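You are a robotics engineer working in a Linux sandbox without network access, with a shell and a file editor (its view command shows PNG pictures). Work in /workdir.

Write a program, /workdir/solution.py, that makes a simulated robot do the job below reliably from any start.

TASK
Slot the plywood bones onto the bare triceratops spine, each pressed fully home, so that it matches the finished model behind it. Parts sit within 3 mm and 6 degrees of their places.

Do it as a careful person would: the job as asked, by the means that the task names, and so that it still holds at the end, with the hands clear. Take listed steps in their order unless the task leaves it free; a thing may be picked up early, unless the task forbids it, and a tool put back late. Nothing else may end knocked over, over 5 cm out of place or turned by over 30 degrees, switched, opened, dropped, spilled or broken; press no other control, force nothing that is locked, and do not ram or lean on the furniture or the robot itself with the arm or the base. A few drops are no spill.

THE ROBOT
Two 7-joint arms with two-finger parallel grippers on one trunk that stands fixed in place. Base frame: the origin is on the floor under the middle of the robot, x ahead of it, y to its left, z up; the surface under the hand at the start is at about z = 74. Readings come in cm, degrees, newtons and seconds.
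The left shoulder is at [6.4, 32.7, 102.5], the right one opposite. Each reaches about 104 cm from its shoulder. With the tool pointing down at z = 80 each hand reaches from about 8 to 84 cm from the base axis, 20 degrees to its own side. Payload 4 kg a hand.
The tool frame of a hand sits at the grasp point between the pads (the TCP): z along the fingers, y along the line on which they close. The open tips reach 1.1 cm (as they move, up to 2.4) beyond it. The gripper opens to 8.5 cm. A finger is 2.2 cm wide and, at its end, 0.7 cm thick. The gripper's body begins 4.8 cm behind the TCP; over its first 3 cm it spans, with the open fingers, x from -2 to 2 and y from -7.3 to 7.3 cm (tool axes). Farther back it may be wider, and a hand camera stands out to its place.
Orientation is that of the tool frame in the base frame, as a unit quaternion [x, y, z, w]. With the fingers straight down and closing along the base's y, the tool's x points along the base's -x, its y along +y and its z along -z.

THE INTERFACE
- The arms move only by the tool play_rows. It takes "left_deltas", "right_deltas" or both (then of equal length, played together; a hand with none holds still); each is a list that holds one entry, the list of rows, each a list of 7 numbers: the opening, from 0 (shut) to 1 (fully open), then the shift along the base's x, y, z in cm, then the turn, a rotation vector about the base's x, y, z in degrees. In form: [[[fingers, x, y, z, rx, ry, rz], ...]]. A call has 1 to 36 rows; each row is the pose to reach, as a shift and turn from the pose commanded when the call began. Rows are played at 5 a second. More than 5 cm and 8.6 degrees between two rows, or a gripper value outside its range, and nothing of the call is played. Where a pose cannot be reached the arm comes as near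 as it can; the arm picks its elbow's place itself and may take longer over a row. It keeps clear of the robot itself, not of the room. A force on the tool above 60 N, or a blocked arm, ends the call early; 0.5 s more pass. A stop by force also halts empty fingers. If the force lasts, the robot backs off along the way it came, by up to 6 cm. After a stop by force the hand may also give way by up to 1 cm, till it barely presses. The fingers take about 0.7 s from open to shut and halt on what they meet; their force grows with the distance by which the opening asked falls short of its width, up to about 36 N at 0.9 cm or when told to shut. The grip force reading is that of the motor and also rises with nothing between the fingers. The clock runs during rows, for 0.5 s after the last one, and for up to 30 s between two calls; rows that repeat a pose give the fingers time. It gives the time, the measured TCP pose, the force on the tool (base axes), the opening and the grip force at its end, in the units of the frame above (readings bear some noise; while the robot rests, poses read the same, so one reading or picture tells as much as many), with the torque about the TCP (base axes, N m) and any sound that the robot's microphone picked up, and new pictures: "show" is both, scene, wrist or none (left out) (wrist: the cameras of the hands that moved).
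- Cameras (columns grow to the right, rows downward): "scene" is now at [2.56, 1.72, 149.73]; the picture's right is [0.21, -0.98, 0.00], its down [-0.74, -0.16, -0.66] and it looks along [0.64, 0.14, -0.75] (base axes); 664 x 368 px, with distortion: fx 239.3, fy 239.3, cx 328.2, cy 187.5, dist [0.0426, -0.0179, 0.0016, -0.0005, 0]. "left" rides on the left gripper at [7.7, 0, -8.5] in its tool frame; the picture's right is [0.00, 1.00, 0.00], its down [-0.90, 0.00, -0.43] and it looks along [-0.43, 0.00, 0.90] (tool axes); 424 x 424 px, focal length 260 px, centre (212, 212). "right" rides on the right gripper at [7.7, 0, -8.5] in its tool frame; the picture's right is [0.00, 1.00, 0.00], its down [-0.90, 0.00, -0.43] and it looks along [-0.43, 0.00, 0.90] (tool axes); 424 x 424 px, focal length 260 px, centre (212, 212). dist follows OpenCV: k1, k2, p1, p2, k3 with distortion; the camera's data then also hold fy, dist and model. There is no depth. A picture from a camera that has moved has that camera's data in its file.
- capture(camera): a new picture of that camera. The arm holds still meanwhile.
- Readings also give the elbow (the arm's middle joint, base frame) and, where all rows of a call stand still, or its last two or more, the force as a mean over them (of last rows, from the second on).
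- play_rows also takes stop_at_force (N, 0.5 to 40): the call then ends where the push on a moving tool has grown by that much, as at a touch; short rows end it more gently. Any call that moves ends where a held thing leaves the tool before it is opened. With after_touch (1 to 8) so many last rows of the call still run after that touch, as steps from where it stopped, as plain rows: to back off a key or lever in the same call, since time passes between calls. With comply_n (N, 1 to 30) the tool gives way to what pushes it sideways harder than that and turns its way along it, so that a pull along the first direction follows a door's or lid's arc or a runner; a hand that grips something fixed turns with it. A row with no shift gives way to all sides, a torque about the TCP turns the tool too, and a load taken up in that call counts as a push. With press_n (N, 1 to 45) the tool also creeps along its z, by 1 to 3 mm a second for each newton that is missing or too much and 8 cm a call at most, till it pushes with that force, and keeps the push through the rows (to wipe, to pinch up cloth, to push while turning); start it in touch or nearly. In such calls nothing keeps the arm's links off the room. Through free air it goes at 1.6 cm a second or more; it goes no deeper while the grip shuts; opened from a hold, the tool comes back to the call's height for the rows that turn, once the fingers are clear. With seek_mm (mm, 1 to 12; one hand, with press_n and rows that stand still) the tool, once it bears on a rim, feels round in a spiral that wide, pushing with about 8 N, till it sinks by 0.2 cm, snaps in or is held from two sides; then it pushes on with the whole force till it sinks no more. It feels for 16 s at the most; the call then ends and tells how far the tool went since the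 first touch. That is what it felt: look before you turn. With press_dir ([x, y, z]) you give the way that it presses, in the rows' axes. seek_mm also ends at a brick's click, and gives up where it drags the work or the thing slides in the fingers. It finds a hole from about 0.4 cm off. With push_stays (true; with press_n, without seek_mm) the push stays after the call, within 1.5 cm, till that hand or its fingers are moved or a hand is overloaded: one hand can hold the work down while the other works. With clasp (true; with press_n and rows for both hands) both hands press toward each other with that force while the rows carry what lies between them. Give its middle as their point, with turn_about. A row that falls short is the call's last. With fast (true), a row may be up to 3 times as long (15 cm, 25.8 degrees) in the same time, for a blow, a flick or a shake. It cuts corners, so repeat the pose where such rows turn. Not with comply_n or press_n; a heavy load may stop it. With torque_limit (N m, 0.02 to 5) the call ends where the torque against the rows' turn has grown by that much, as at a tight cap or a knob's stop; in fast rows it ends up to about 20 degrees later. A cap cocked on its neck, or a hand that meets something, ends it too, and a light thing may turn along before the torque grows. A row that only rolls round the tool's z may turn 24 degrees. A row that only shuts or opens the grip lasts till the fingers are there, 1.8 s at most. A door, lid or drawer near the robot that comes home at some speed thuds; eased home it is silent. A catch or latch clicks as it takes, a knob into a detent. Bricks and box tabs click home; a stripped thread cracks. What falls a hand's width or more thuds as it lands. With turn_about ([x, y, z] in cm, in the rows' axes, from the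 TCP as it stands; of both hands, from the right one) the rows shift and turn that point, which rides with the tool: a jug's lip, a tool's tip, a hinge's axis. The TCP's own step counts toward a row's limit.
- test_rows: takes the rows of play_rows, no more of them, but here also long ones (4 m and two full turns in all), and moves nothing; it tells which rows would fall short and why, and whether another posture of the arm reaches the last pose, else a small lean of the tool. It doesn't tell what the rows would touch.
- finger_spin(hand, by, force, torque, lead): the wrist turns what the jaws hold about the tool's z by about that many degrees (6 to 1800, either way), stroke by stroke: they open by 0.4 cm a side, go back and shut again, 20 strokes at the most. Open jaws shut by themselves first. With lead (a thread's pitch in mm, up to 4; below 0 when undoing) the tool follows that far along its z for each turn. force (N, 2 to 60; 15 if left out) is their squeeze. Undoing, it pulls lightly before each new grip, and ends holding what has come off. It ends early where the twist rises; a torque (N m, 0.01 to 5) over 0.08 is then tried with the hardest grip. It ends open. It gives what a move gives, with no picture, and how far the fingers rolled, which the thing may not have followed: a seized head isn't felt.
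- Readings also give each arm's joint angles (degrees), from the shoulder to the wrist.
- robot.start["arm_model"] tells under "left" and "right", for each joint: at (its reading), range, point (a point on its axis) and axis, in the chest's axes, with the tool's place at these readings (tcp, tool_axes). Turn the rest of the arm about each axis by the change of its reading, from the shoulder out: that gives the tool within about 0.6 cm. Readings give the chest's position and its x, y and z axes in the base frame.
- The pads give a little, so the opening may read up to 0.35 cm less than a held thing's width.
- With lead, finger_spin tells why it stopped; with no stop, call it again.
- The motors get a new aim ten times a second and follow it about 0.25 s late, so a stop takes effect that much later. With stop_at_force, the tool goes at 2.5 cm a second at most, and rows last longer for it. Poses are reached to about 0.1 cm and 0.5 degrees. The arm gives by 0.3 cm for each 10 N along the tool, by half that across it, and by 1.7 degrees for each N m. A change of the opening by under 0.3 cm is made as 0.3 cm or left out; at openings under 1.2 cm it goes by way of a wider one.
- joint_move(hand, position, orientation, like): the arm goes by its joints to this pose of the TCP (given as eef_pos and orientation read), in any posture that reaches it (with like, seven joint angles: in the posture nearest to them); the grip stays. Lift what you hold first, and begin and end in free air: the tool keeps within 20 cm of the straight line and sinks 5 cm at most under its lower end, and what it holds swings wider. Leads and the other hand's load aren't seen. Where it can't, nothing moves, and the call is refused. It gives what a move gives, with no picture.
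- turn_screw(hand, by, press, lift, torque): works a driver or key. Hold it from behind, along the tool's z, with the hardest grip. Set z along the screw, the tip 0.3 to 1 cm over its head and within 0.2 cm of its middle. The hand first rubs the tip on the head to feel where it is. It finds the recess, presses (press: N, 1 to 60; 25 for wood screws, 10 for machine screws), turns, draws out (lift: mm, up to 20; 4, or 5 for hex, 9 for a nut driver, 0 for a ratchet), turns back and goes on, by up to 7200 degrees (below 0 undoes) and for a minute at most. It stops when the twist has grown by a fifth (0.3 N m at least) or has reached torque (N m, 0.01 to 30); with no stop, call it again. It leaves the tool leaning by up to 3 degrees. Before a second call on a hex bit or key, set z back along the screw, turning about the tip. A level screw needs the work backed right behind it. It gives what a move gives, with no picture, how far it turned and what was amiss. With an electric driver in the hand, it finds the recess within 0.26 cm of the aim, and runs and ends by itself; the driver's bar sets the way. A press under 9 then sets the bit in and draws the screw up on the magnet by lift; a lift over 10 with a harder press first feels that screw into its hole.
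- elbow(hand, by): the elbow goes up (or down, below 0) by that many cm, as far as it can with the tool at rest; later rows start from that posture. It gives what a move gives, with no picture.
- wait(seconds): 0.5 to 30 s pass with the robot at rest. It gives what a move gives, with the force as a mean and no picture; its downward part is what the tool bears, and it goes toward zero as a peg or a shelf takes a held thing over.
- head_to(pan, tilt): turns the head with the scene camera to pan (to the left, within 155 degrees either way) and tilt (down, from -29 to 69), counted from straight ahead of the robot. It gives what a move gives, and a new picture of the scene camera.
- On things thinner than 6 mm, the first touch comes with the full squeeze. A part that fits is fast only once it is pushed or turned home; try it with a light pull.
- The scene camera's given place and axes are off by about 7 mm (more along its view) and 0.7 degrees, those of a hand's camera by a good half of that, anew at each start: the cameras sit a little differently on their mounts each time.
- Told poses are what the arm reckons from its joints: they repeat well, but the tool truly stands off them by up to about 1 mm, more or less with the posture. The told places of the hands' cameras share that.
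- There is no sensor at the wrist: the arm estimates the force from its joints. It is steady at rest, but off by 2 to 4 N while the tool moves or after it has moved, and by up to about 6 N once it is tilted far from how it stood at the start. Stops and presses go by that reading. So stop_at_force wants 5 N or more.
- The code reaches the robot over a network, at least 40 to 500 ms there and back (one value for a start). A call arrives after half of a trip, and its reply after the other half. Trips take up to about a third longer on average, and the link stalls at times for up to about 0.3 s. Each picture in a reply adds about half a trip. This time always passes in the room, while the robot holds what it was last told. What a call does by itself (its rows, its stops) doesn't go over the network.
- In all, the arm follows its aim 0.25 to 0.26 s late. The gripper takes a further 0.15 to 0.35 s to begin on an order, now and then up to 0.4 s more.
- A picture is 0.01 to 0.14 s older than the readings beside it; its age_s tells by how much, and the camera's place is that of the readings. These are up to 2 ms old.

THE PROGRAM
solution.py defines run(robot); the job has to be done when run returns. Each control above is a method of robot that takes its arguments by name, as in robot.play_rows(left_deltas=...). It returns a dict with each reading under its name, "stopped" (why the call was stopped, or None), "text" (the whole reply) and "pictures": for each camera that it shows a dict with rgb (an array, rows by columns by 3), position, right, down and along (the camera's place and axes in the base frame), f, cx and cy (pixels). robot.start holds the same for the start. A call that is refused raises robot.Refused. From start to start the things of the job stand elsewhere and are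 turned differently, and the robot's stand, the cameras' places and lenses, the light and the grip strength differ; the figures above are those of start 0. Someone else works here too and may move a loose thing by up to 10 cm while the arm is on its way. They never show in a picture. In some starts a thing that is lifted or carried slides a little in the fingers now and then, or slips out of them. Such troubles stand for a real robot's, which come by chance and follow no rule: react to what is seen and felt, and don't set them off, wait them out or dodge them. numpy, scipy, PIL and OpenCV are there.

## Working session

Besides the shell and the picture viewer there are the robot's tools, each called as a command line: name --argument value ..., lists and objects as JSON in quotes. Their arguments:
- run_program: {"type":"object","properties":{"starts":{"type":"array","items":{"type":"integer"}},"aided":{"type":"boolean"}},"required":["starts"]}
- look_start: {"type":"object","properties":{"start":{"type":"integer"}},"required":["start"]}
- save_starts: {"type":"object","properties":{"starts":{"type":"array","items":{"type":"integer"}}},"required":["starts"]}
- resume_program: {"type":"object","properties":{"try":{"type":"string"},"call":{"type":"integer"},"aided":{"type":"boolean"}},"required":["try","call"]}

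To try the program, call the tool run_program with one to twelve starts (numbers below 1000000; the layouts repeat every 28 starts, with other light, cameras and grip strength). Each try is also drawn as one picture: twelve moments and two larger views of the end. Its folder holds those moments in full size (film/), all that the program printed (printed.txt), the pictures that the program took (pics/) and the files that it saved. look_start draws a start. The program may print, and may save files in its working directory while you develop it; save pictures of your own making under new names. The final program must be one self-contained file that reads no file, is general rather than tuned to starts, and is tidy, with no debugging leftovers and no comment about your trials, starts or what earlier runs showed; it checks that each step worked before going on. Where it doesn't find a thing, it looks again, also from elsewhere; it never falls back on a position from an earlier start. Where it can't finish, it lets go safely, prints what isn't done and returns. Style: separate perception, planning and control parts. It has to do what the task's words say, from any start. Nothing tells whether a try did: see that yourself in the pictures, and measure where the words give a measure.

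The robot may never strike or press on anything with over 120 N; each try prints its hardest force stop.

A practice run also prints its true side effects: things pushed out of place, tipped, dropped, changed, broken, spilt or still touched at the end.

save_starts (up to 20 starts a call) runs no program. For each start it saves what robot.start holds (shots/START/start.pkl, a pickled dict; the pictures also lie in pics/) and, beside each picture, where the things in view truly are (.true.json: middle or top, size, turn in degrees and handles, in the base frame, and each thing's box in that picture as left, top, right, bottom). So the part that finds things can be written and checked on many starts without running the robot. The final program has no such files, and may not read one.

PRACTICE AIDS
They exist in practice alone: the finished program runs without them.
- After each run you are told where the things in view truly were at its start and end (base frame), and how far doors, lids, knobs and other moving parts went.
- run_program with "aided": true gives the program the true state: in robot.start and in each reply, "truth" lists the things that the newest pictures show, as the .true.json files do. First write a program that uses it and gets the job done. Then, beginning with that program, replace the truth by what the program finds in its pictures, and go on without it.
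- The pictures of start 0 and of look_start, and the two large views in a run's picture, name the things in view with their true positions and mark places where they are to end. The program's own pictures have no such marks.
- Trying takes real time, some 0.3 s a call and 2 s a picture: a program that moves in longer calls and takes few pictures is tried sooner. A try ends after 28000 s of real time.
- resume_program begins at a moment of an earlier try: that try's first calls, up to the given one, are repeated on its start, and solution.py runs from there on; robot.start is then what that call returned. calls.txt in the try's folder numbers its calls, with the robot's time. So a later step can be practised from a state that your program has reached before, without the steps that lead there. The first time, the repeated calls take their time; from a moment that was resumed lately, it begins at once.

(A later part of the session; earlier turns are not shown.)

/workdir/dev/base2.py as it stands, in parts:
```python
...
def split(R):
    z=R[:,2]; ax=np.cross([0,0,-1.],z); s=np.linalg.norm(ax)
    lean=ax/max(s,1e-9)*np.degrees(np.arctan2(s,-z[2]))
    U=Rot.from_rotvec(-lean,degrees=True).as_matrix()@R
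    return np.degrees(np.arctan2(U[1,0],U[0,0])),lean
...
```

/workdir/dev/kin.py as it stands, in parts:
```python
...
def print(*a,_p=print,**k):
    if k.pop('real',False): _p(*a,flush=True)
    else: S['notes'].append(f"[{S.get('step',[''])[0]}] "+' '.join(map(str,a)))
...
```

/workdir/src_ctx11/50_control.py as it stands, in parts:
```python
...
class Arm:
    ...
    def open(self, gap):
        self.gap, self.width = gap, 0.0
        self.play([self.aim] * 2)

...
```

run_program --starts '[142,143,144,145,146,147,148,149,150,151,152,153]' --aided false

```text
start 142: the program ran to its end; ended at 853 s after 306 calls; force stops 0; side effects: none; picture: runs/023_start142/film.png
truly, at the start (base frame, cm): dinosaur spine middle [59.0, -4.0, 80.8], turned -178.0 degrees; middle rib middle [69.0, 39.1, 78.1], turned 160.0 degrees; long rib middle [73.4, 38.3, 78.9], turned 160.0 degrees; short rib middle [64.9, 40.6, 77.4], turned 160.0 degrees; brown hip bone middle [70.2, 29.4, 77.3], turned 160.0 degrees; green hind leg middle [67.7, -28.4, 79.6], turned -113.0 degrees; green hind leg middle [64.5, -35.7, 79.6], turned -113.0 degrees; yellow shoulder bone middle [66.0, 30.8, 77.3], turned 160.0 degrees; blue foreleg middle [63.1, -26.4, 79.3], turned -113.0 degrees; blue foreleg middle [59.9, -33.8, 79.3], turned -113.0 degrees; orange frill middle [61.7, 31.9, 77.7], turned 160.0 degrees; bone holder middle [67.4, 34.6, 74.9], turned -110.0 degrees; leg holder middle [63.8, -31.0, 74.9], turned -113.0 degrees
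truly, at the end (base frame, cm): dinosaur spine middle [59.0, -4.0, 80.8], turned -178.0 degrees; middle rib middle [62.6, -3.8, 85.4], turned 2.0 degrees; long rib middle [59.8, -3.9, 84.6], turned 3.0 degrees; short rib middle [57.0, -4.0, 85.8], turned 2.0 degrees; brown hip bone middle [65.4, -3.7, 86.1], turned 2.0 degrees; green hind leg middle [66.1, -0.2, 81.8], turned -177.0 degrees; green hind leg middle [66.4, -7.2, 81.8], turned -178.0 degrees; yellow shoulder bone middle [54.2, -4.2, 85.6], turned 2.0 degrees; blue foreleg middle [53.1, -0.7, 81.4], turned -177.0 degrees; blue foreleg middle [53.4, -7.7, 81.4], turned -178.0 degrees; orange frill middle [50.8, -4.3, 86.1], turned 2.0 degrees
shoulder bone: the piece slipped out of the left hand
foreleg: the grasp does not suit its seat

start 143: the program ran to its end; ended at 596 s after 243 calls; force stops 0; side effects: none; picture: runs/023_start143/film.png
truly, at the start (base frame, cm): dinosaur spine middle [61.2, -5.6, 80.8], turned -64.0 degrees; middle rib middle [59.6, 28.3, 78.1], turned -171.0 degrees; long rib middle [63.8, 29.7, 78.9], turned -171.0 degrees; short rib middle [55.3, 27.6, 77.4], turned -171.0 degrees; brown hip bone middle [65.3, 20.3, 77.3], turned -171.0 degrees; green hind leg middle [57.6, -32.8, 79.6], turned -101.0 degrees; green hind leg middle [56.1, -40.6, 79.6], turned -101.0 degrees; yellow shoulder bone middle [60.9, 19.6, 77.3], turned -171.0 degrees; blue foreleg middle [52.7, -31.8, 79.3], turned -101.0 degrees; blue foreleg middle [51.2, -39.7, 79.3], turned -101.0 degrees; orange frill middle [56.7, 18.5, 77.7], turned -171.0 degrees; leg holder middle [54.4, -36.2, 74.9], turned -101.0 degrees; bone holder middle [60.3, 23.6, 74.9], turned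 -81.0 degrees
truly, at the end (base frame, cm): dinosaur spine middle [61.2, -5.7, 80.8], turned -64.0 degrees; middle rib middle [59.7, -2.5, 85.4], turned -64.0 degrees; long rib middle [60.9, -5.0, 84.6], turned -64.0 degrees; short rib middle [62.2, -7.5, 85.8], turned -64.0 degrees; brown hip bone middle [58.4, 0.0, 86.1], turned -64.0 degrees; green hind leg middle [54.9, -0.7, 81.8], turned -64.0 degrees; green hind leg middle [61.2, 2.4, 81.8], turned -64.0 degrees; yellow shoulder bone middle [63.4, -10.0, 85.6], turned -63.0 degrees; blue foreleg middle [60.7, -12.4, 81.4], turned -63.0 degrees; blue foreleg middle [66.9, -9.3, 81.4], turned -63.0 degrees; orange frill middle [64.9, -13.1, 86.1], turned 116.0 degrees; leg holder middle [54.4, -36.2, 74.9], turned -101.0 degrees

start 144: the program ran to its end; ended at 781 s after 293 calls; force stops 0; side effects: none; picture: runs/023_start144/film.png
truly, at the start (base frame, cm): dinosaur spine middle [64.6, -10.3, 80.8], turned 12.0 degrees; middle rib middle [55.8, 24.3, 78.1], turned 140.0 degrees; long rib middle [59.6, 22.1, 78.9], turned 140.0 degrees; short rib middle [52.4, 27.1, 77.4], turned 140.0 degrees; brown hip bone middle [53.6, 14.8, 77.3], turned 140.0 degrees; green hind leg middle [60.4, -31.5, 79.6], turned -82.0 degrees; green hind leg middle [61.5, -39.4, 79.6], turned -82.0 degrees; yellow shoulder bone middle [50.2, 17.6, 77.3], turned 140.0 degrees; blue foreleg middle [55.4, -32.2, 79.3], turned -82.0 degrees; blue foreleg middle [56.6, -40.1, 79.3], turned -82.0 degrees; orange frill middle [46.5, 20.0, 77.7], turned 140.0 degrees; bone holder middle [52.7, 20.6, 74.9], turned -130.0 degrees; leg holder middle [58.5, -35.8, 74.9], turned -82.0 degrees
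truly, at the end (base frame, cm): dinosaur spine middle [64.6, -10.3, 80.8], turned 12.0 degrees; middle rib middle [61.2, -11.1, 85.4], turned 11.0 degrees; long rib middle [63.9, -10.5, 84.6], turned 11.0 degrees; short rib middle [66.7, -9.9, 85.8], turned -168.0 degrees; brown hip bone middle [58.4, -11.6, 86.1], turned 12.0 degrees; green hind leg middle [58.3, -15.2, 81.8], turned 12.0 degrees; green hind leg middle [56.9, -8.4, 81.8], turned 12.0 degrees; yellow shoulder bone middle [69.4, -9.3, 85.6], turned -168.0 degrees; blue foreleg middle [71.0, -12.6, 81.4], turned 12.0 degrees; blue foreleg middle [69.6, -5.7, 81.4], turned 12.0 degrees; orange frill middle [72.7, -8.6, 86.1], turned 11.0 degrees; leg holder middle [58.4, -35.8, 74.9], turned -82.0 degrees
frill: the grasp does not suit its seat

start 145: the program ran to its end; ended at 601 s after 233 calls; force stops 0; side effects: none; picture: runs/023_start145/film.png
truly, at the start (base frame, cm): dinosaur spine middle [50.4, 17.3, 80.8], turned 157.0 degrees; middle rib middle [46.1, 46.9, 78.1], turned -154.0 degrees; long rib middle [49.8, 49.4, 78.9], turned -154.0 degrees; short rib middle [42.1, 44.9, 77.4], turned -154.0 degrees; brown hip bone middle [53.9, 40.9, 77.3], turned -154.0 degrees; green hind leg middle [51.4, -20.4, 79.6], turned -125.0 degrees; green hind leg middle [46.8, -27.0, 79.6], turned -125.0 degrees; yellow shoulder bone middle [49.9, 38.9, 77.3], turned -154.0 degrees; blue foreleg middle [47.3, -17.5, 79.3], turned -125.0 degrees; blue foreleg middle [42.8, -24.1, 79.3], turned -125.0 degrees; orange frill middle [46.2, 36.6, 77.7], turned -154.0 degrees; bone holder middle [48.2, 42.5, 74.9], turned -64.0 degrees; leg holder middle [47.1, -22.2,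 74.9], turned -125.0 degrees
truly, at the end (base frame, cm): dinosaur spine middle [50.4, 17.3, 80.8], turned 157.0 degrees; middle rib middle [53.7, 16.0, 85.4], turned 158.0 degrees; long rib middle [51.1, 17.0, 84.6], turned 158.0 degrees; short rib middle [48.5, 18.1, 85.8], turned 158.0 degrees; brown hip bone middle [56.3, 14.9, 86.1], turned 157.0 degrees; green hind leg middle [58.4, 17.8, 81.8], turned 158.0 degrees; green hind leg middle [55.7, 11.3, 81.8], turned 157.0 degrees; yellow shoulder bone middle [45.9, 19.2, 85.6], turned 157.0 degrees; blue foreleg middle [46.4, 22.8, 81.4], turned 157.0 degrees; blue foreleg middle [43.7, 16.3, 81.4], turned 157.0 degrees; orange frill middle [42.8, 20.5, 86.1], turned 158.0 degrees; bone holder middle [48.4, 42.6, 74.9], turned -64.0 degrees; leg holder middle [47.1, -22.2, 74.9], turned -125.0 degrees

start 146: the program ran to its end; ended at 592 s after 250 calls; force stops 0; side effects: none; picture: runs/023_start146/film.png
truly, at the start (base frame, cm): dinosaur spine middle [58.1, 5.8, 80.8], turned -105.0 degrees; middle rib middle [65.7, 39.5, 78.1], turned 152.0 degrees; long rib middle [69.9, 38.1, 78.9], turned 152.0 degrees; short rib middle [61.8, 41.6, 77.4], turned 152.0 degrees; brown hip bone middle [65.4, 29.7, 77.3], turned 152.0 degrees; green hind leg middle [67.3, -21.8, 79.6], turned -61.0 degrees; green hind leg middle [71.2, -28.9, 79.6], turned -61.0 degrees; yellow shoulder bone middle [61.6, 31.8, 77.3], turned 152.0 degrees; blue foreleg middle [62.9, -24.2, 79.3], turned -61.0 degrees; blue foreleg middle [66.8, -31.2, 79.3], turned -61.0 degrees; orange frill middle [57.4, 33.4, 77.7], turned 152.0 degrees; leg holder middle [67.0, -26.5, 74.9], turned -61.0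 degrees; bone holder middle [63.4, 35.3, 74.9], turned -118.0 degrees; finished model middle [91.1, 5.2, 90.6], turned -116.0 degrees
truly, at the end (base frame, cm): dinosaur spine middle [58.1, 5.7, 80.8], turned -105.0 degrees; middle rib middle [59.1, 9.2, 85.4], turned 75.0 degrees; long rib middle [58.3, 6.5, 84.6], turned 75.0 degrees; short rib middle [57.6, 3.8, 85.8], turned 75.0 degrees; brown hip bone middle [59.8, 11.9, 86.1], turned 75.0 degrees; green hind leg middle [63.4, 11.8, 81.8], turned -105.0 degrees; green hind leg middle [56.6, 13.6, 81.8], turned -105.0 degrees; yellow shoulder bone middle [56.9, 1.1, 85.6], turned 75.0 degrees; blue foreleg middle [60.0, -0.8, 81.4], turned -105.0 degrees; blue foreleg middle [53.3, 1.1, 81.4], turned -105.0 degrees; orange frill middle [56.0, -2.2, 86.1], turned 75.0 degrees; bone holder middle [63.3, 35.4, 74.9], turned -118.0 degrees

start 147: the program ran to its end; ended at 639 s after 244 calls; force stops 0; side effects: none; picture: runs/023_start147/film.png
truly, at the start (base frame, cm): dinosaur spine middle [63.2, -2.4, 80.8], turned 39.0 degrees; middle rib middle [68.1, 34.8, 78.1], turned 173.0 degrees; long rib middle [72.6, 35.0, 78.9], turned 173.0 degrees; short rib middle [63.8, 35.3, 77.4], turned 173.0 degrees; brown hip bone middle [71.4, 25.5, 77.3], turned 173.0 degrees; green hind leg middle [72.6, -29.3, 79.6], turned -91.0 degrees; green hind leg middle [72.4, -37.3, 79.6], turned -91.0 degrees; yellow shoulder bone middle [67.1, 26.0, 77.3], turned 173.0 degrees; blue foreleg middle [67.6, -29.2, 79.3], turned -91.0 degrees; blue foreleg middle [67.4, -37.2, 79.3], turned -91.0 degrees; orange frill middle [62.6, 26.1, 77.7], turned 173.0 degrees
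truly, at the end (base frame, cm): dinosaur spine middle [63.3, -2.4, 80.8], turned 39.0 degrees; middle rib middle [60.5, -4.7, 85.4], turned 39.0 degrees; long rib middle [62.7, -2.9, 84.6], turned 39.0 degrees; short rib middle [64.8, -1.1, 85.8], turned 39.0 degrees; brown hip bone middle [58.3, -6.4, 86.1], turned -141.0 degrees; green hind leg middle [59.8, -9.7, 81.8], turned 38.0 degrees; green hind leg middle [55.5, -4.2, 81.8], turned 39.0 degrees; yellow shoulder bone middle [67.0, 0.6, 85.6], turned 39.0 degrees; blue foreleg middle [70.0, -1.5, 81.4], turned 38.0 degrees; blue foreleg middle [65.6, 3.9, 81.4], turned 38.0 degrees; orange frill middle [69.7, 2.8, 86.1], turned 39.0 degrees

start 148: the program ran to its end; ended at 655 s after 243 calls; force stops 0; side effects: none; picture: runs/023_start148/film.png
truly, at the start (base frame, cm): dinosaur spine middle [55.7, -0.7, 80.8], turned -159.0 degrees; middle rib middle [61.0, 33.8, 78.1], turned 170.0 degrees; long rib middle [65.5, 33.8, 78.9], turned 170.0 degrees; short rib middle [56.7, 34.6, 77.4], turned 170.0 degrees; brown hip bone middle [63.9, 24.4, 77.3], turned 170.0 degrees; green hind leg middle [70.4, -18.9, 79.6], turned -86.0 degrees; green hind leg middle [71.0, -26.9, 79.6], turned -86.0 degrees; yellow shoulder bone middle [59.6, 25.2, 77.3], turned 170.0 degrees; blue foreleg middle [65.4, -19.3, 79.3], turned -86.0 degrees; blue foreleg middle [66.0, -27.2, 79.3], turned -86.0 degrees; orange frill middle [55.1, 25.4, 77.7], turned 170.0 degrees; leg holder middle [68.2, -23.1, 74.9], turned -86.0 degrees; bone holder middle [60.2, 29.1, 74.9], turned -100.0 degrees
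truly, at the end (base frame, cm): dinosaur spine middle [55.7, -0.7, 80.8], turned -159.0 degrees; middle rib middle [59.0, 0.6, 85.4], turned 21.0 degrees; long rib middle [56.4, -0.4, 84.6], turned -159.0 degrees; short rib middle [53.8, -1.4, 85.8], turned 21.0 degrees; brown hip bone middle [61.6, 1.6, 86.1], turned -159.0 degrees; green hind leg middle [61.2, 5.2, 81.8], turned -159.0 degrees; green hind leg middle [63.7, -1.4, 81.8], turned -160.0 degrees; yellow shoulder bone middle [51.2, -2.4, 85.6], turned -159.0 degrees; blue foreleg middle [49.1, 0.5, 81.4], turned -159.0 degrees; blue foreleg middle [51.6, -6.0, 81.4], turned -159.0 degrees; orange frill middle [48.0, -3.6, 86.1], turned -159.0 degrees

start 149: the program ran to its end; ended at 694 s after 278 calls; force stops 0; side effects: none; picture: runs/023_start149/film.png
truly, at the start (base frame, cm): dinosaur spine middle [70.9, 2.1, 80.8], turned -94.0 degrees; middle rib middle [56.2, 35.5, 78.1], turned -169.0 degrees; long rib middle [60.4, 37.0, 78.9], turned -169.0 degrees; short rib middle [51.9, 34.7, 77.4], turned -169.0 degrees; brown hip bone middle [62.1, 27.7, 77.3], turned -169.0 degrees; green hind leg middle [71.4, -23.2, 79.6], turned -62.0 degrees; green hind leg middle [75.1, -30.2, 79.6], turned -62.0 degrees; yellow shoulder bone middle [57.8, 26.9, 77.3], turned -169.0 degrees; blue foreleg middle [66.9, -25.5, 79.3], turned -62.0 degrees; blue foreleg middle [70.7, -32.6, 79.3], turned -62.0 degrees; orange frill middle [53.6, 25.6, 77.7], turned -169.0 degrees; bone holder middle [57.1, 30.8, 74.9], turned -79.0 degrees
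truly, at the end (base frame, cm): dinosaur spine middle [66.8, 2.0, 80.8], turned -94.0 degrees; middle rib middle [67.0, 5.5, 85.4], turned -94.0 degrees; long rib middle [66.8, 2.8, 84.6], turned -94.0 degrees; short rib middle [66.7, 0.0, 85.8], turned -94.0 degrees; brown hip bone middle [67.3, 8.3, 86.1], turned -94.0 degrees; green hind leg middle [70.8, 8.9, 81.8], turned -94.0 degrees; green hind leg middle [63.8, 9.5, 81.8], turned -94.0 degrees; yellow shoulder bone middle [66.4, -2.8, 85.6], turned -94.0 degrees; blue foreleg middle [69.9, -4.0, 81.4], turned -94.0 degrees; blue foreleg middle [62.9, -3.5, 81.4], turned -94.0 degrees; orange frill middle [66.2, -6.2, 86.1], turned -94.0 degrees; bone holder middle [57.0, 30.8, 74.9], turned -80.0 degrees

start 150: the program ran to its end; ended at 704 s after 288 calls; force stops 0; side effects: none; picture: runs/023_start150/film.png
truly, at the start (base frame, cm): dinosaur spine middle [70.2, -2.0, 80.8], turned -136.0 degrees; middle rib middle [74.3, 34.8, 78.1], turned -178.0 degrees; long rib middle [78.6, 35.6, 78.9], turned -178.0 degrees; short rib middle [69.9, 34.6, 77.4], turned -178.0 degrees; brown hip bone middle [79.0, 26.1, 77.3], turned -178.0 degrees; green hind leg middle [62.4, -29.4, 79.6], turned -52.0 degrees; green hind leg middle [67.3, -35.7, 79.6], turned -52.0 degrees; yellow shoulder bone middle [74.6, 26.0, 77.3], turned -178.0 degrees; blue foreleg middle [58.4, -32.4, 79.3], turned -52.0 degrees; blue foreleg middle [63.3, -38.8, 79.3], turned -52.0 degrees; orange frill middle [70.2, 25.3, 77.7], turned -178.0 degrees; leg holder middle [62.8, -34.1, 74.9], turned -52.0 degrees; bone holder middle [74.4, 30.0, 74.9], turned -88.0 degrees
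truly, at the end (base frame, cm): dinosaur spine middle [66.3, -2.1, 80.8], turned -136.0 degrees; middle rib middle [68.8, 0.4, 85.4], turned -136.0 degrees; long rib middle [66.8, -1.5, 84.6], turned 44.0 degrees; short rib middle [64.8, -3.5, 85.8], turned -136.0 degrees; brown hip bone middle [70.8, 2.4, 86.1], turned -136.0 degrees; green hind leg middle [73.9, 0.5, 81.8], turned -136.0 degrees; green hind leg middle [69.0, 5.5, 81.8], turned -136.0 degrees; yellow shoulder bone middle [62.8, -5.4, 85.6], turned -136.0 degrees; blue foreleg middle [64.6, -8.6, 81.4], turned -136.0 degrees; blue foreleg middle [59.7, -3.6, 81.4], turned -135.0 degrees; orange frill middle [60.4, -7.8, 86.1], turned -136.0 degrees; leg holder middle [62.8, -34.1, 74.9], turned -52.0 degrees

start 151: the program ran to its end; ended at 710 s after 249 calls; force stops 0; side effects: none; picture: runs/023_start151/film.png
truly, at the start (base frame, cm): dinosaur spine middle [64.5, 8.9, 80.8], turned -109.0 degrees; middle rib middle [62.6, 47.6, 78.1], turned 154.0 degrees; long rib middle [66.8, 46.2, 78.9], turned 154.0 degrees; short rib middle [58.6, 49.5, 77.4], turned 154.0 degrees; brown hip bone middle [62.6, 37.7, 77.3], turned 154.0 degrees; green hind leg middle [59.2, -16.8, 79.6], turned -93.0 degrees; green hind leg middle [58.8, -24.8, 79.6], turned -93.0 degrees; yellow shoulder bone middle [58.7, 39.7, 77.3], turned 154.0 degrees; blue foreleg middle [54.2, -16.6, 79.3], turned -93.0 degrees; blue foreleg middle [53.8, -24.6, 79.3], turned -93.0 degrees; orange frill middle [54.5, 41.2, 77.7], turned 154.0 degrees; bone holder middle [60.5, 43.2, 74.9], turned -116.0 degrees; leg holder middle [56.5, -20.7, 74.9], turned -93.0 degrees
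truly, at the end (base frame, cm): dinosaur spine middle [64.5, 8.9, 80.8], turned -109.0 degrees; middle rib middle [65.7, 12.3, 85.4], turned 71.0 degrees; long rib middle [64.8, 9.6, 84.6], turned 71.0 degrees; short rib middle [63.8, 7.0, 85.8], turned 71.0 degrees; brown hip bone middle [66.6, 14.9, 86.1], turned 71.0 degrees; green hind leg middle [70.2, 14.6, 81.8], turned -109.0 degrees; green hind leg middle [63.6, 16.9, 81.8], turned -109.0 degrees; yellow shoulder bone middle [62.9, 4.3, 85.6], turned 71.0 degrees; blue foreleg middle [59.3, 4.6, 81.4], turned -109.0 degrees; blue foreleg middle [65.9, 2.3, 81.4], turned -109.0 degrees; orange frill middle [61.8, 1.1, 86.1], turned 71.0 degrees; bone holder middle [60.4, 43.2, 74.9], turned -117.0 degrees

start 152: the program ran to its end; ended at 627 s after 240 calls; force stops 0; side effects: none; picture: runs/023_start152/film.png
truly, at the start (base frame, cm): dinosaur spine middle [51.2, 2.2, 80.8], turned -135.0 degrees; middle rib middle [45.9, 42.3, 78.1], turned -158.0 degrees; long rib middle [49.7, 44.6, 78.9], turned -158.0 degrees; short rib middle [41.8, 40.6, 77.4], turned -158.0 degrees; brown hip bone middle [53.2, 35.7, 77.3], turned -158.0 degrees; green hind leg middle [63.9, -25.4, 79.6], turned -78.0 degrees; green hind leg middle [65.6, -33.2, 79.6], turned -78.0 degrees; yellow shoulder bone middle [49.2, 34.1, 77.3], turned -158.0 degrees; blue foreleg middle [59.0, -26.5, 79.3], turned -78.0 degrees; blue foreleg middle [60.7, -34.3, 79.3], turned -78.0 degrees; orange frill middle [45.3, 32.0, 77.7], turned -158.0 degrees; bone holder middle [47.7, 37.8, 74.9], turned -68.0 degrees; leg holder middle [62.3, -29.8, 74.9], turned -78.0 degrees
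truly, at the end (base frame, cm): dinosaur spine middle [51.2, 2.2, 80.8], turned -135.0 degrees; middle rib middle [53.7, 4.7, 85.4], turned -135.0 degrees; long rib middle [51.7, 2.8, 84.6], turned -135.0 degrees; short rib middle [49.8, 0.8, 85.8], turned -135.0 degrees; brown hip bone middle [55.7, 6.7, 86.1], turned -135.0 degrees; green hind leg middle [58.8, 4.8, 81.8], turned -136.0 degrees; green hind leg middle [53.9, 9.8, 81.8], turned -136.0 degrees; yellow shoulder bone middle [47.8, -1.2, 85.6], turned -135.0 degrees; blue foreleg middle [49.5, -4.3, 81.4], turned -135.0 degrees; blue foreleg middle [44.6, 0.6, 81.4], turned -135.0 degrees; orange frill middle [45.3, -3.6, 86.1], turned -135.0 degrees; bone holder middle [47.7, 37.8, 74.9], turned -68.0 degrees

start 153: the program ran to its end; ended at 712 s after 245 calls; force stops 0; side effects: none; picture: runs/023_start153/film.png
truly, at the start (base frame, cm): dinosaur spine middle [64.3, -0.3, 80.8], turned -104.0 degrees; middle rib middle [69.3, 34.0, 78.1], turned 175.0 degrees; long rib middle [73.8, 34.4, 78.9], turned 175.0 degrees; short rib middle [64.9, 34.4, 77.4], turned 175.0 degrees; brown hip bone middle [73.0, 24.9, 77.3], turned 175.0 degrees; green hind leg middle [55.8, -24.1, 79.6], turned -91.0 degrees; green hind leg middle [55.7, -32.1, 79.6], turned -91.0 degrees; yellow shoulder bone middle [68.6, 25.3, 77.3], turned 175.0 degrees; blue foreleg middle [50.8, -24.1, 79.3], turned -91.0 degrees; blue foreleg middle [50.7, -32.1, 79.3], turned -91.0 degrees; orange frill middle [64.2, 25.1, 77.7], turned 175.0 degrees; leg holder middle [53.3, -28.1, 74.9], turned -91.0 degrees
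truly, at the end (base frame, cm): dinosaur spine middle [64.3, -0.3, 80.8], turned -104.0 degrees; middle rib middle [65.1, 3.1, 85.4], turned 77.0 degrees; long rib middle [64.5, 0.4, 84.6], turned 77.0 degrees; short rib middle [63.8, -2.3, 85.8], turned 76.0 degrees; brown hip bone middle [65.8, 5.8, 86.1], turned -103.0 degrees; green hind leg middle [69.4, 5.9, 81.8], turned -103.0 degrees; green hind leg middle [62.6, 7.5, 81.8], turned -103.0 degrees; yellow shoulder bone middle [63.2, -5.0, 85.6], turned -104.0 degrees; blue foreleg middle [59.5, -5.2, 81.4], turned -103.0 degrees; blue foreleg middle [66.3, -6.8, 81.4], turned -104.0 degrees; orange frill middle [62.4, -8.4, 86.1], turned -103.0 degrees; leg holder middle [53.3, -28.1, 74.9], turned -91.0 degrees
```

```bash
cd /workdir && ls runs/023_start142 runs/023_start142/film | head -40; for d in runs/023_*; do echo "$d: $(cat $d/printed.txt | tr '\n' '|')"; done; cmp solution.py runs/023_start142/solution.py && echo same
```

```text
runs/023_start142:
calls.txt
film
film.png
pics
printed.txt
solution.py

runs/023_start142/film:
00_0s.png
01_32s.png
02_75s.png
03_120s.png
04_152s.png
05_193s.png
06_271s.png
07_344s.png
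08_432s.png
09_547s.png
10_715s.png
11_853s.png
runs/023_start142: shoulder bone: the piece slipped out of the left hand|foreleg: the grasp does not suit its seat|
runs/023_start143: 
runs/023_start144: frill: the grasp does not suit its seat|
runs/023_start145: 
runs/023_start146: 
runs/023_start147: 
runs/023_start148: 
runs/023_start149: 
runs/023_start150: 
runs/023_start151: 
runs/023_start152: 
runs/023_start153: 
same
```

View /workdir/runs/023_start142/film.png

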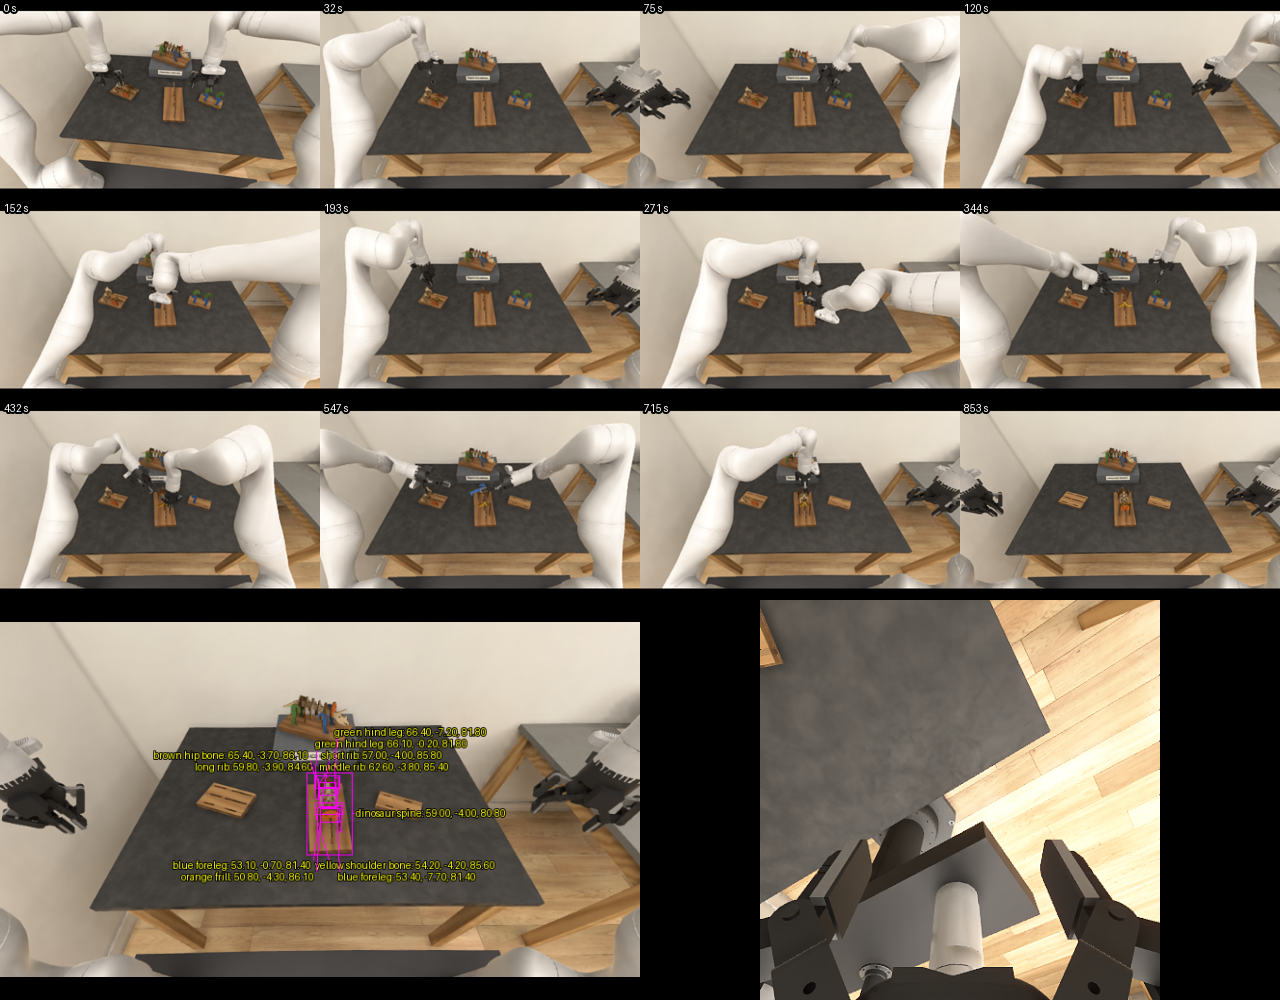

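```bash
cd /workdir && cat > dev/check.py <<'E'
"""End poses as told after each run: spine, mid, long, short, hip, hind, hind, shoulder, fore, fore, frill (x y z yaw)."""
import sys, numpy as np
WANT = {  # in the spine's frame (x from its middle, |y|, z)
 'mid':(-3.625,0,85.4),'long':(-0.825,0,84.6),'short':(1.975,0,85.8),'hip':(-6.425,0,86.1),'hind':(-7.33,3.5,81.8),
 'shoulder':(4.775,0,85.6),'fore':(5.7,3.5,81.4),'frill':(8.175,0,86.1)}
NAMES=['mid','long','short','hip','hind','hind','shoulder','fore','fore','frill']
for line in open(sys.argv[1]):
    start,rest=line.split(':'); v=np.array(rest.replace(';',' ').split(),float).reshape(11,4)
    a=np.radians(v[0,3]); R=np.array([[np.cos(a),np.sin(a)],[-np.sin(a),np.cos(a)]])
    errs,angs,sides=[],[],{}
    for n,p in zip(NAMES,v[1:]):
        xy=R@(p[:2]-v[0,:2]); w=WANT[n]
        errs.append(np.linalg.norm([xy[0]-w[0],abs(xy[1])-w[1],p[2]-w[2]]))
        per=360 if n in('hind','fore') else 180
        angs.append(abs((p[3]-v[0,3]+per/2)%per-per/2)); sides.setdefault(n,[]).append(np.sign(xy[1]))
    print(start,'worst %.1f mm (%s), %d deg'%(10*max(errs),NAMES[int(np.argmax(errs))],max(angs)),'legs on both sides',sum(sides['hind'])==0==sum(sides['fore']))
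E
cat > dev/end023.txt <<'E'
142: 59.0 -4.0 80.8 -178; 62.6 -3.8 85.4 2; 59.8 -3.9 84.6 3; 57.0 -4.0 85.8 2; 65.4 -3.7 86.1 2; 66.1 -0.2 81.8 -177; 66.4 -7.2 81.8 -178; 54.2 -4.2 85.6 2; 53.1 -0.7 81.4 -177; 53.4 -7.7 81.4 -178; 50.8 -4.3 86.1 2
143: 61.2 -5.7 80.8 -64; 59.7 -2.5 85.4 -64; 60.9 -5.0 84.6 -64; 62.2 -7.5 85.8 -64; 58.4 0.0 86.1 -64; 54.9 -0.7 81.8 -64; 61.2 2.4 81.8 -64; 63.4 -10.0 85.6 -63; 60.7 -12.4 81.4 -63; 66.9 -9.3 81.4 -63; 64.9 -13.1 86.1 116
144: 64.6 -10.3 80.8 12; 61.2 -11.1 85.4 11; 63.9 -10.5 84.6 11; 66.7 -9.9 85.8 -168; 58.4 -11.6 86.1 12; 58.3 -15.2 81.8 12; 56.9 -8.4 81.8 12; 69.4 -9.3 85.6 -168; 71.0 -12.6 81.4 12; 69.6 -5.7 81.4 12; 72.7 -8.6 86.1 11
145: 50.4 17.3 80.8 157; 53.7 16.0 85.4 158; 51.1 17.0 84.6 158; 48.5 18.1 85.8 158; 56.3 14.9 86.1 157; 58.4 17.8 81.8 158; 55.7 11.3 81.8 157; 45.9 19.2 85.6 157; 46.4 22.8 81.4 157; 43.7 16.3 81.4 157; 42.8 20.5 86.1 158
146: 58.1 5.7 80.8 -105; 59.1 9.2 85.4 75; 58.3 6.5 84.6 75; 57.6 3.8 85.8 75; 59.8 11.9 86.1 75; 63.4 11.8 81.8 -105; 56.6 13.6 81.8 -105; 56.9 1.1 85.6 75; 60.0 -0.8 81.4 -105; 53.3 1.1 81.4 -105; 56.0 -2.2 86.1 75
147: 63.3 -2.4 80.8 39; 60.5 -4.7 85.4 39; 62.7 -2.9 84.6 39; 64.8 -1.1 85.8 39; 58.3 -6.4 86.1 -141; 59.8 -9.7 81.8 38; 55.5 -4.2 81.8 39; 67.0 0.6 85.6 39; 70.0 -1.5 81.4 38; 65.6 3.9 81.4 38; 69.7 2.8 86.1 39
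148: 55.7 -0.7 80.8 -159; 59.0 0.6 85.4 21; 56.4 -0.4 84.6 -159; 53.8 -1.4 85.8 21; 61.6 1.6 86.1 -159; 61.2 5.2 81.8 -159; 63.7 -1.4 81.8 -160; 51.2 -2.4 85.6 -159; 49.1 0.5 81.4 -159; 51.6 -6.0 81.4 -159; 48.0 -3.6 86.1 -159
149: 66.8 2.0 80.8 -94; 67.0 5.5 85.4 -94; 66.8 2.8 84.6 -94; 66.7 0.0 85.8 -94; 67.3 8.3 86.1 -94; 70.8 8.9 81.8 -94; 63.8 9.5 81.8 -94; 66.4 -2.8 85.6 -94; 69.9 -4.0 81.4 -94; 62.9 -3.5 81.4 -94; 66.2 -6.2 86.1 -94
150: 66.3 -2.1 80.8 -136; 68.8 0.4 85.4 -136; 66.8 -1.5 84.6 44; 64.8 -3.5 85.8 -136; 70.8 2.4 86.1 -136; 73.9 0.5 81.8 -136; 69.0 5.5 81.8 -136; 62.8 -5.4 85.6 -136; 64.6 -8.6 81.4 -136; 59.7 -3.6 81.4 -135; 60.4 -7.8 86.1 -136
151: 64.5 8.9 80.8 -109; 65.7 12.3 85.4 71; 64.8 9.6 84.6 71; 63.8 7.0 85.8 71; 66.6 14.9 86.1 71; 70.2 14.6 81.8 -109; 63.6 16.9 81.8 -109; 62.9 4.3 85.6 71; 59.3 4.6 81.4 -109; 65.9 2.3 81.4 -109; 61.8 1.1 86.1 71
152: 51.2 2.2 80.8 -135; 53.7 4.7 85.4 -135; 51.7 2.8 84.6 -135; 49.8 0.8 85.8 -135; 55.7 6.7 86.1 -135; 58.8 4.8 81.8 -136; 53.9 9.8 81.8 -136; 47.8 -1.2 85.6 -135; 49.5 -4.3 81.4 -135; 44.6 0.6 81.4 -135; 45.3 -3.6 86.1 -135
153: 64.3 -0.3 80.8 -104; 65.1 3.1 85.4 77; 64.5 0.4 84.6 77; 63.8 -2.3 85.8 76; 65.8 5.8 86.1 -103; 69.4 5.9 81.8 -103; 62.6 7.5 81.8 -103; 63.2 -5.0 85.6 -104; 59.5 -5.2 81.4 -103; 66.3 -6.8 81.4 -104; 62.4 -8.4 86.1 -103
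E
python3 dev/check.py dev/end023.txt
```

```text
142 worst 1.1 mm (hind), 1 deg legs on both sides True
143 worst 1.5 mm (fore), 1 deg legs on both sides True
144 worst 2.0 mm (hind), 1 deg legs on both sides True
145 worst 1.8 mm (hind), 1 deg legs on both sides True
146 worst 0.9 mm (fore), 0 deg legs on both sides True
147 worst 1.4 mm (hind), 1 deg legs on both sides True
148 worst 1.1 mm (hind), 1 deg legs on both sides True
149 worst 1.7 mm (hind), 0 deg legs on both sides True
150 worst 1.4 mm (hind), 1 deg legs on both sides True
151 worst 1.0 mm (shoulder), 0 deg legs on both sides True
152 worst 1.4 mm (fore), 1 deg legs on both sides True
153 worst 2.2 mm (fore), 1 deg legs on both sides True
```

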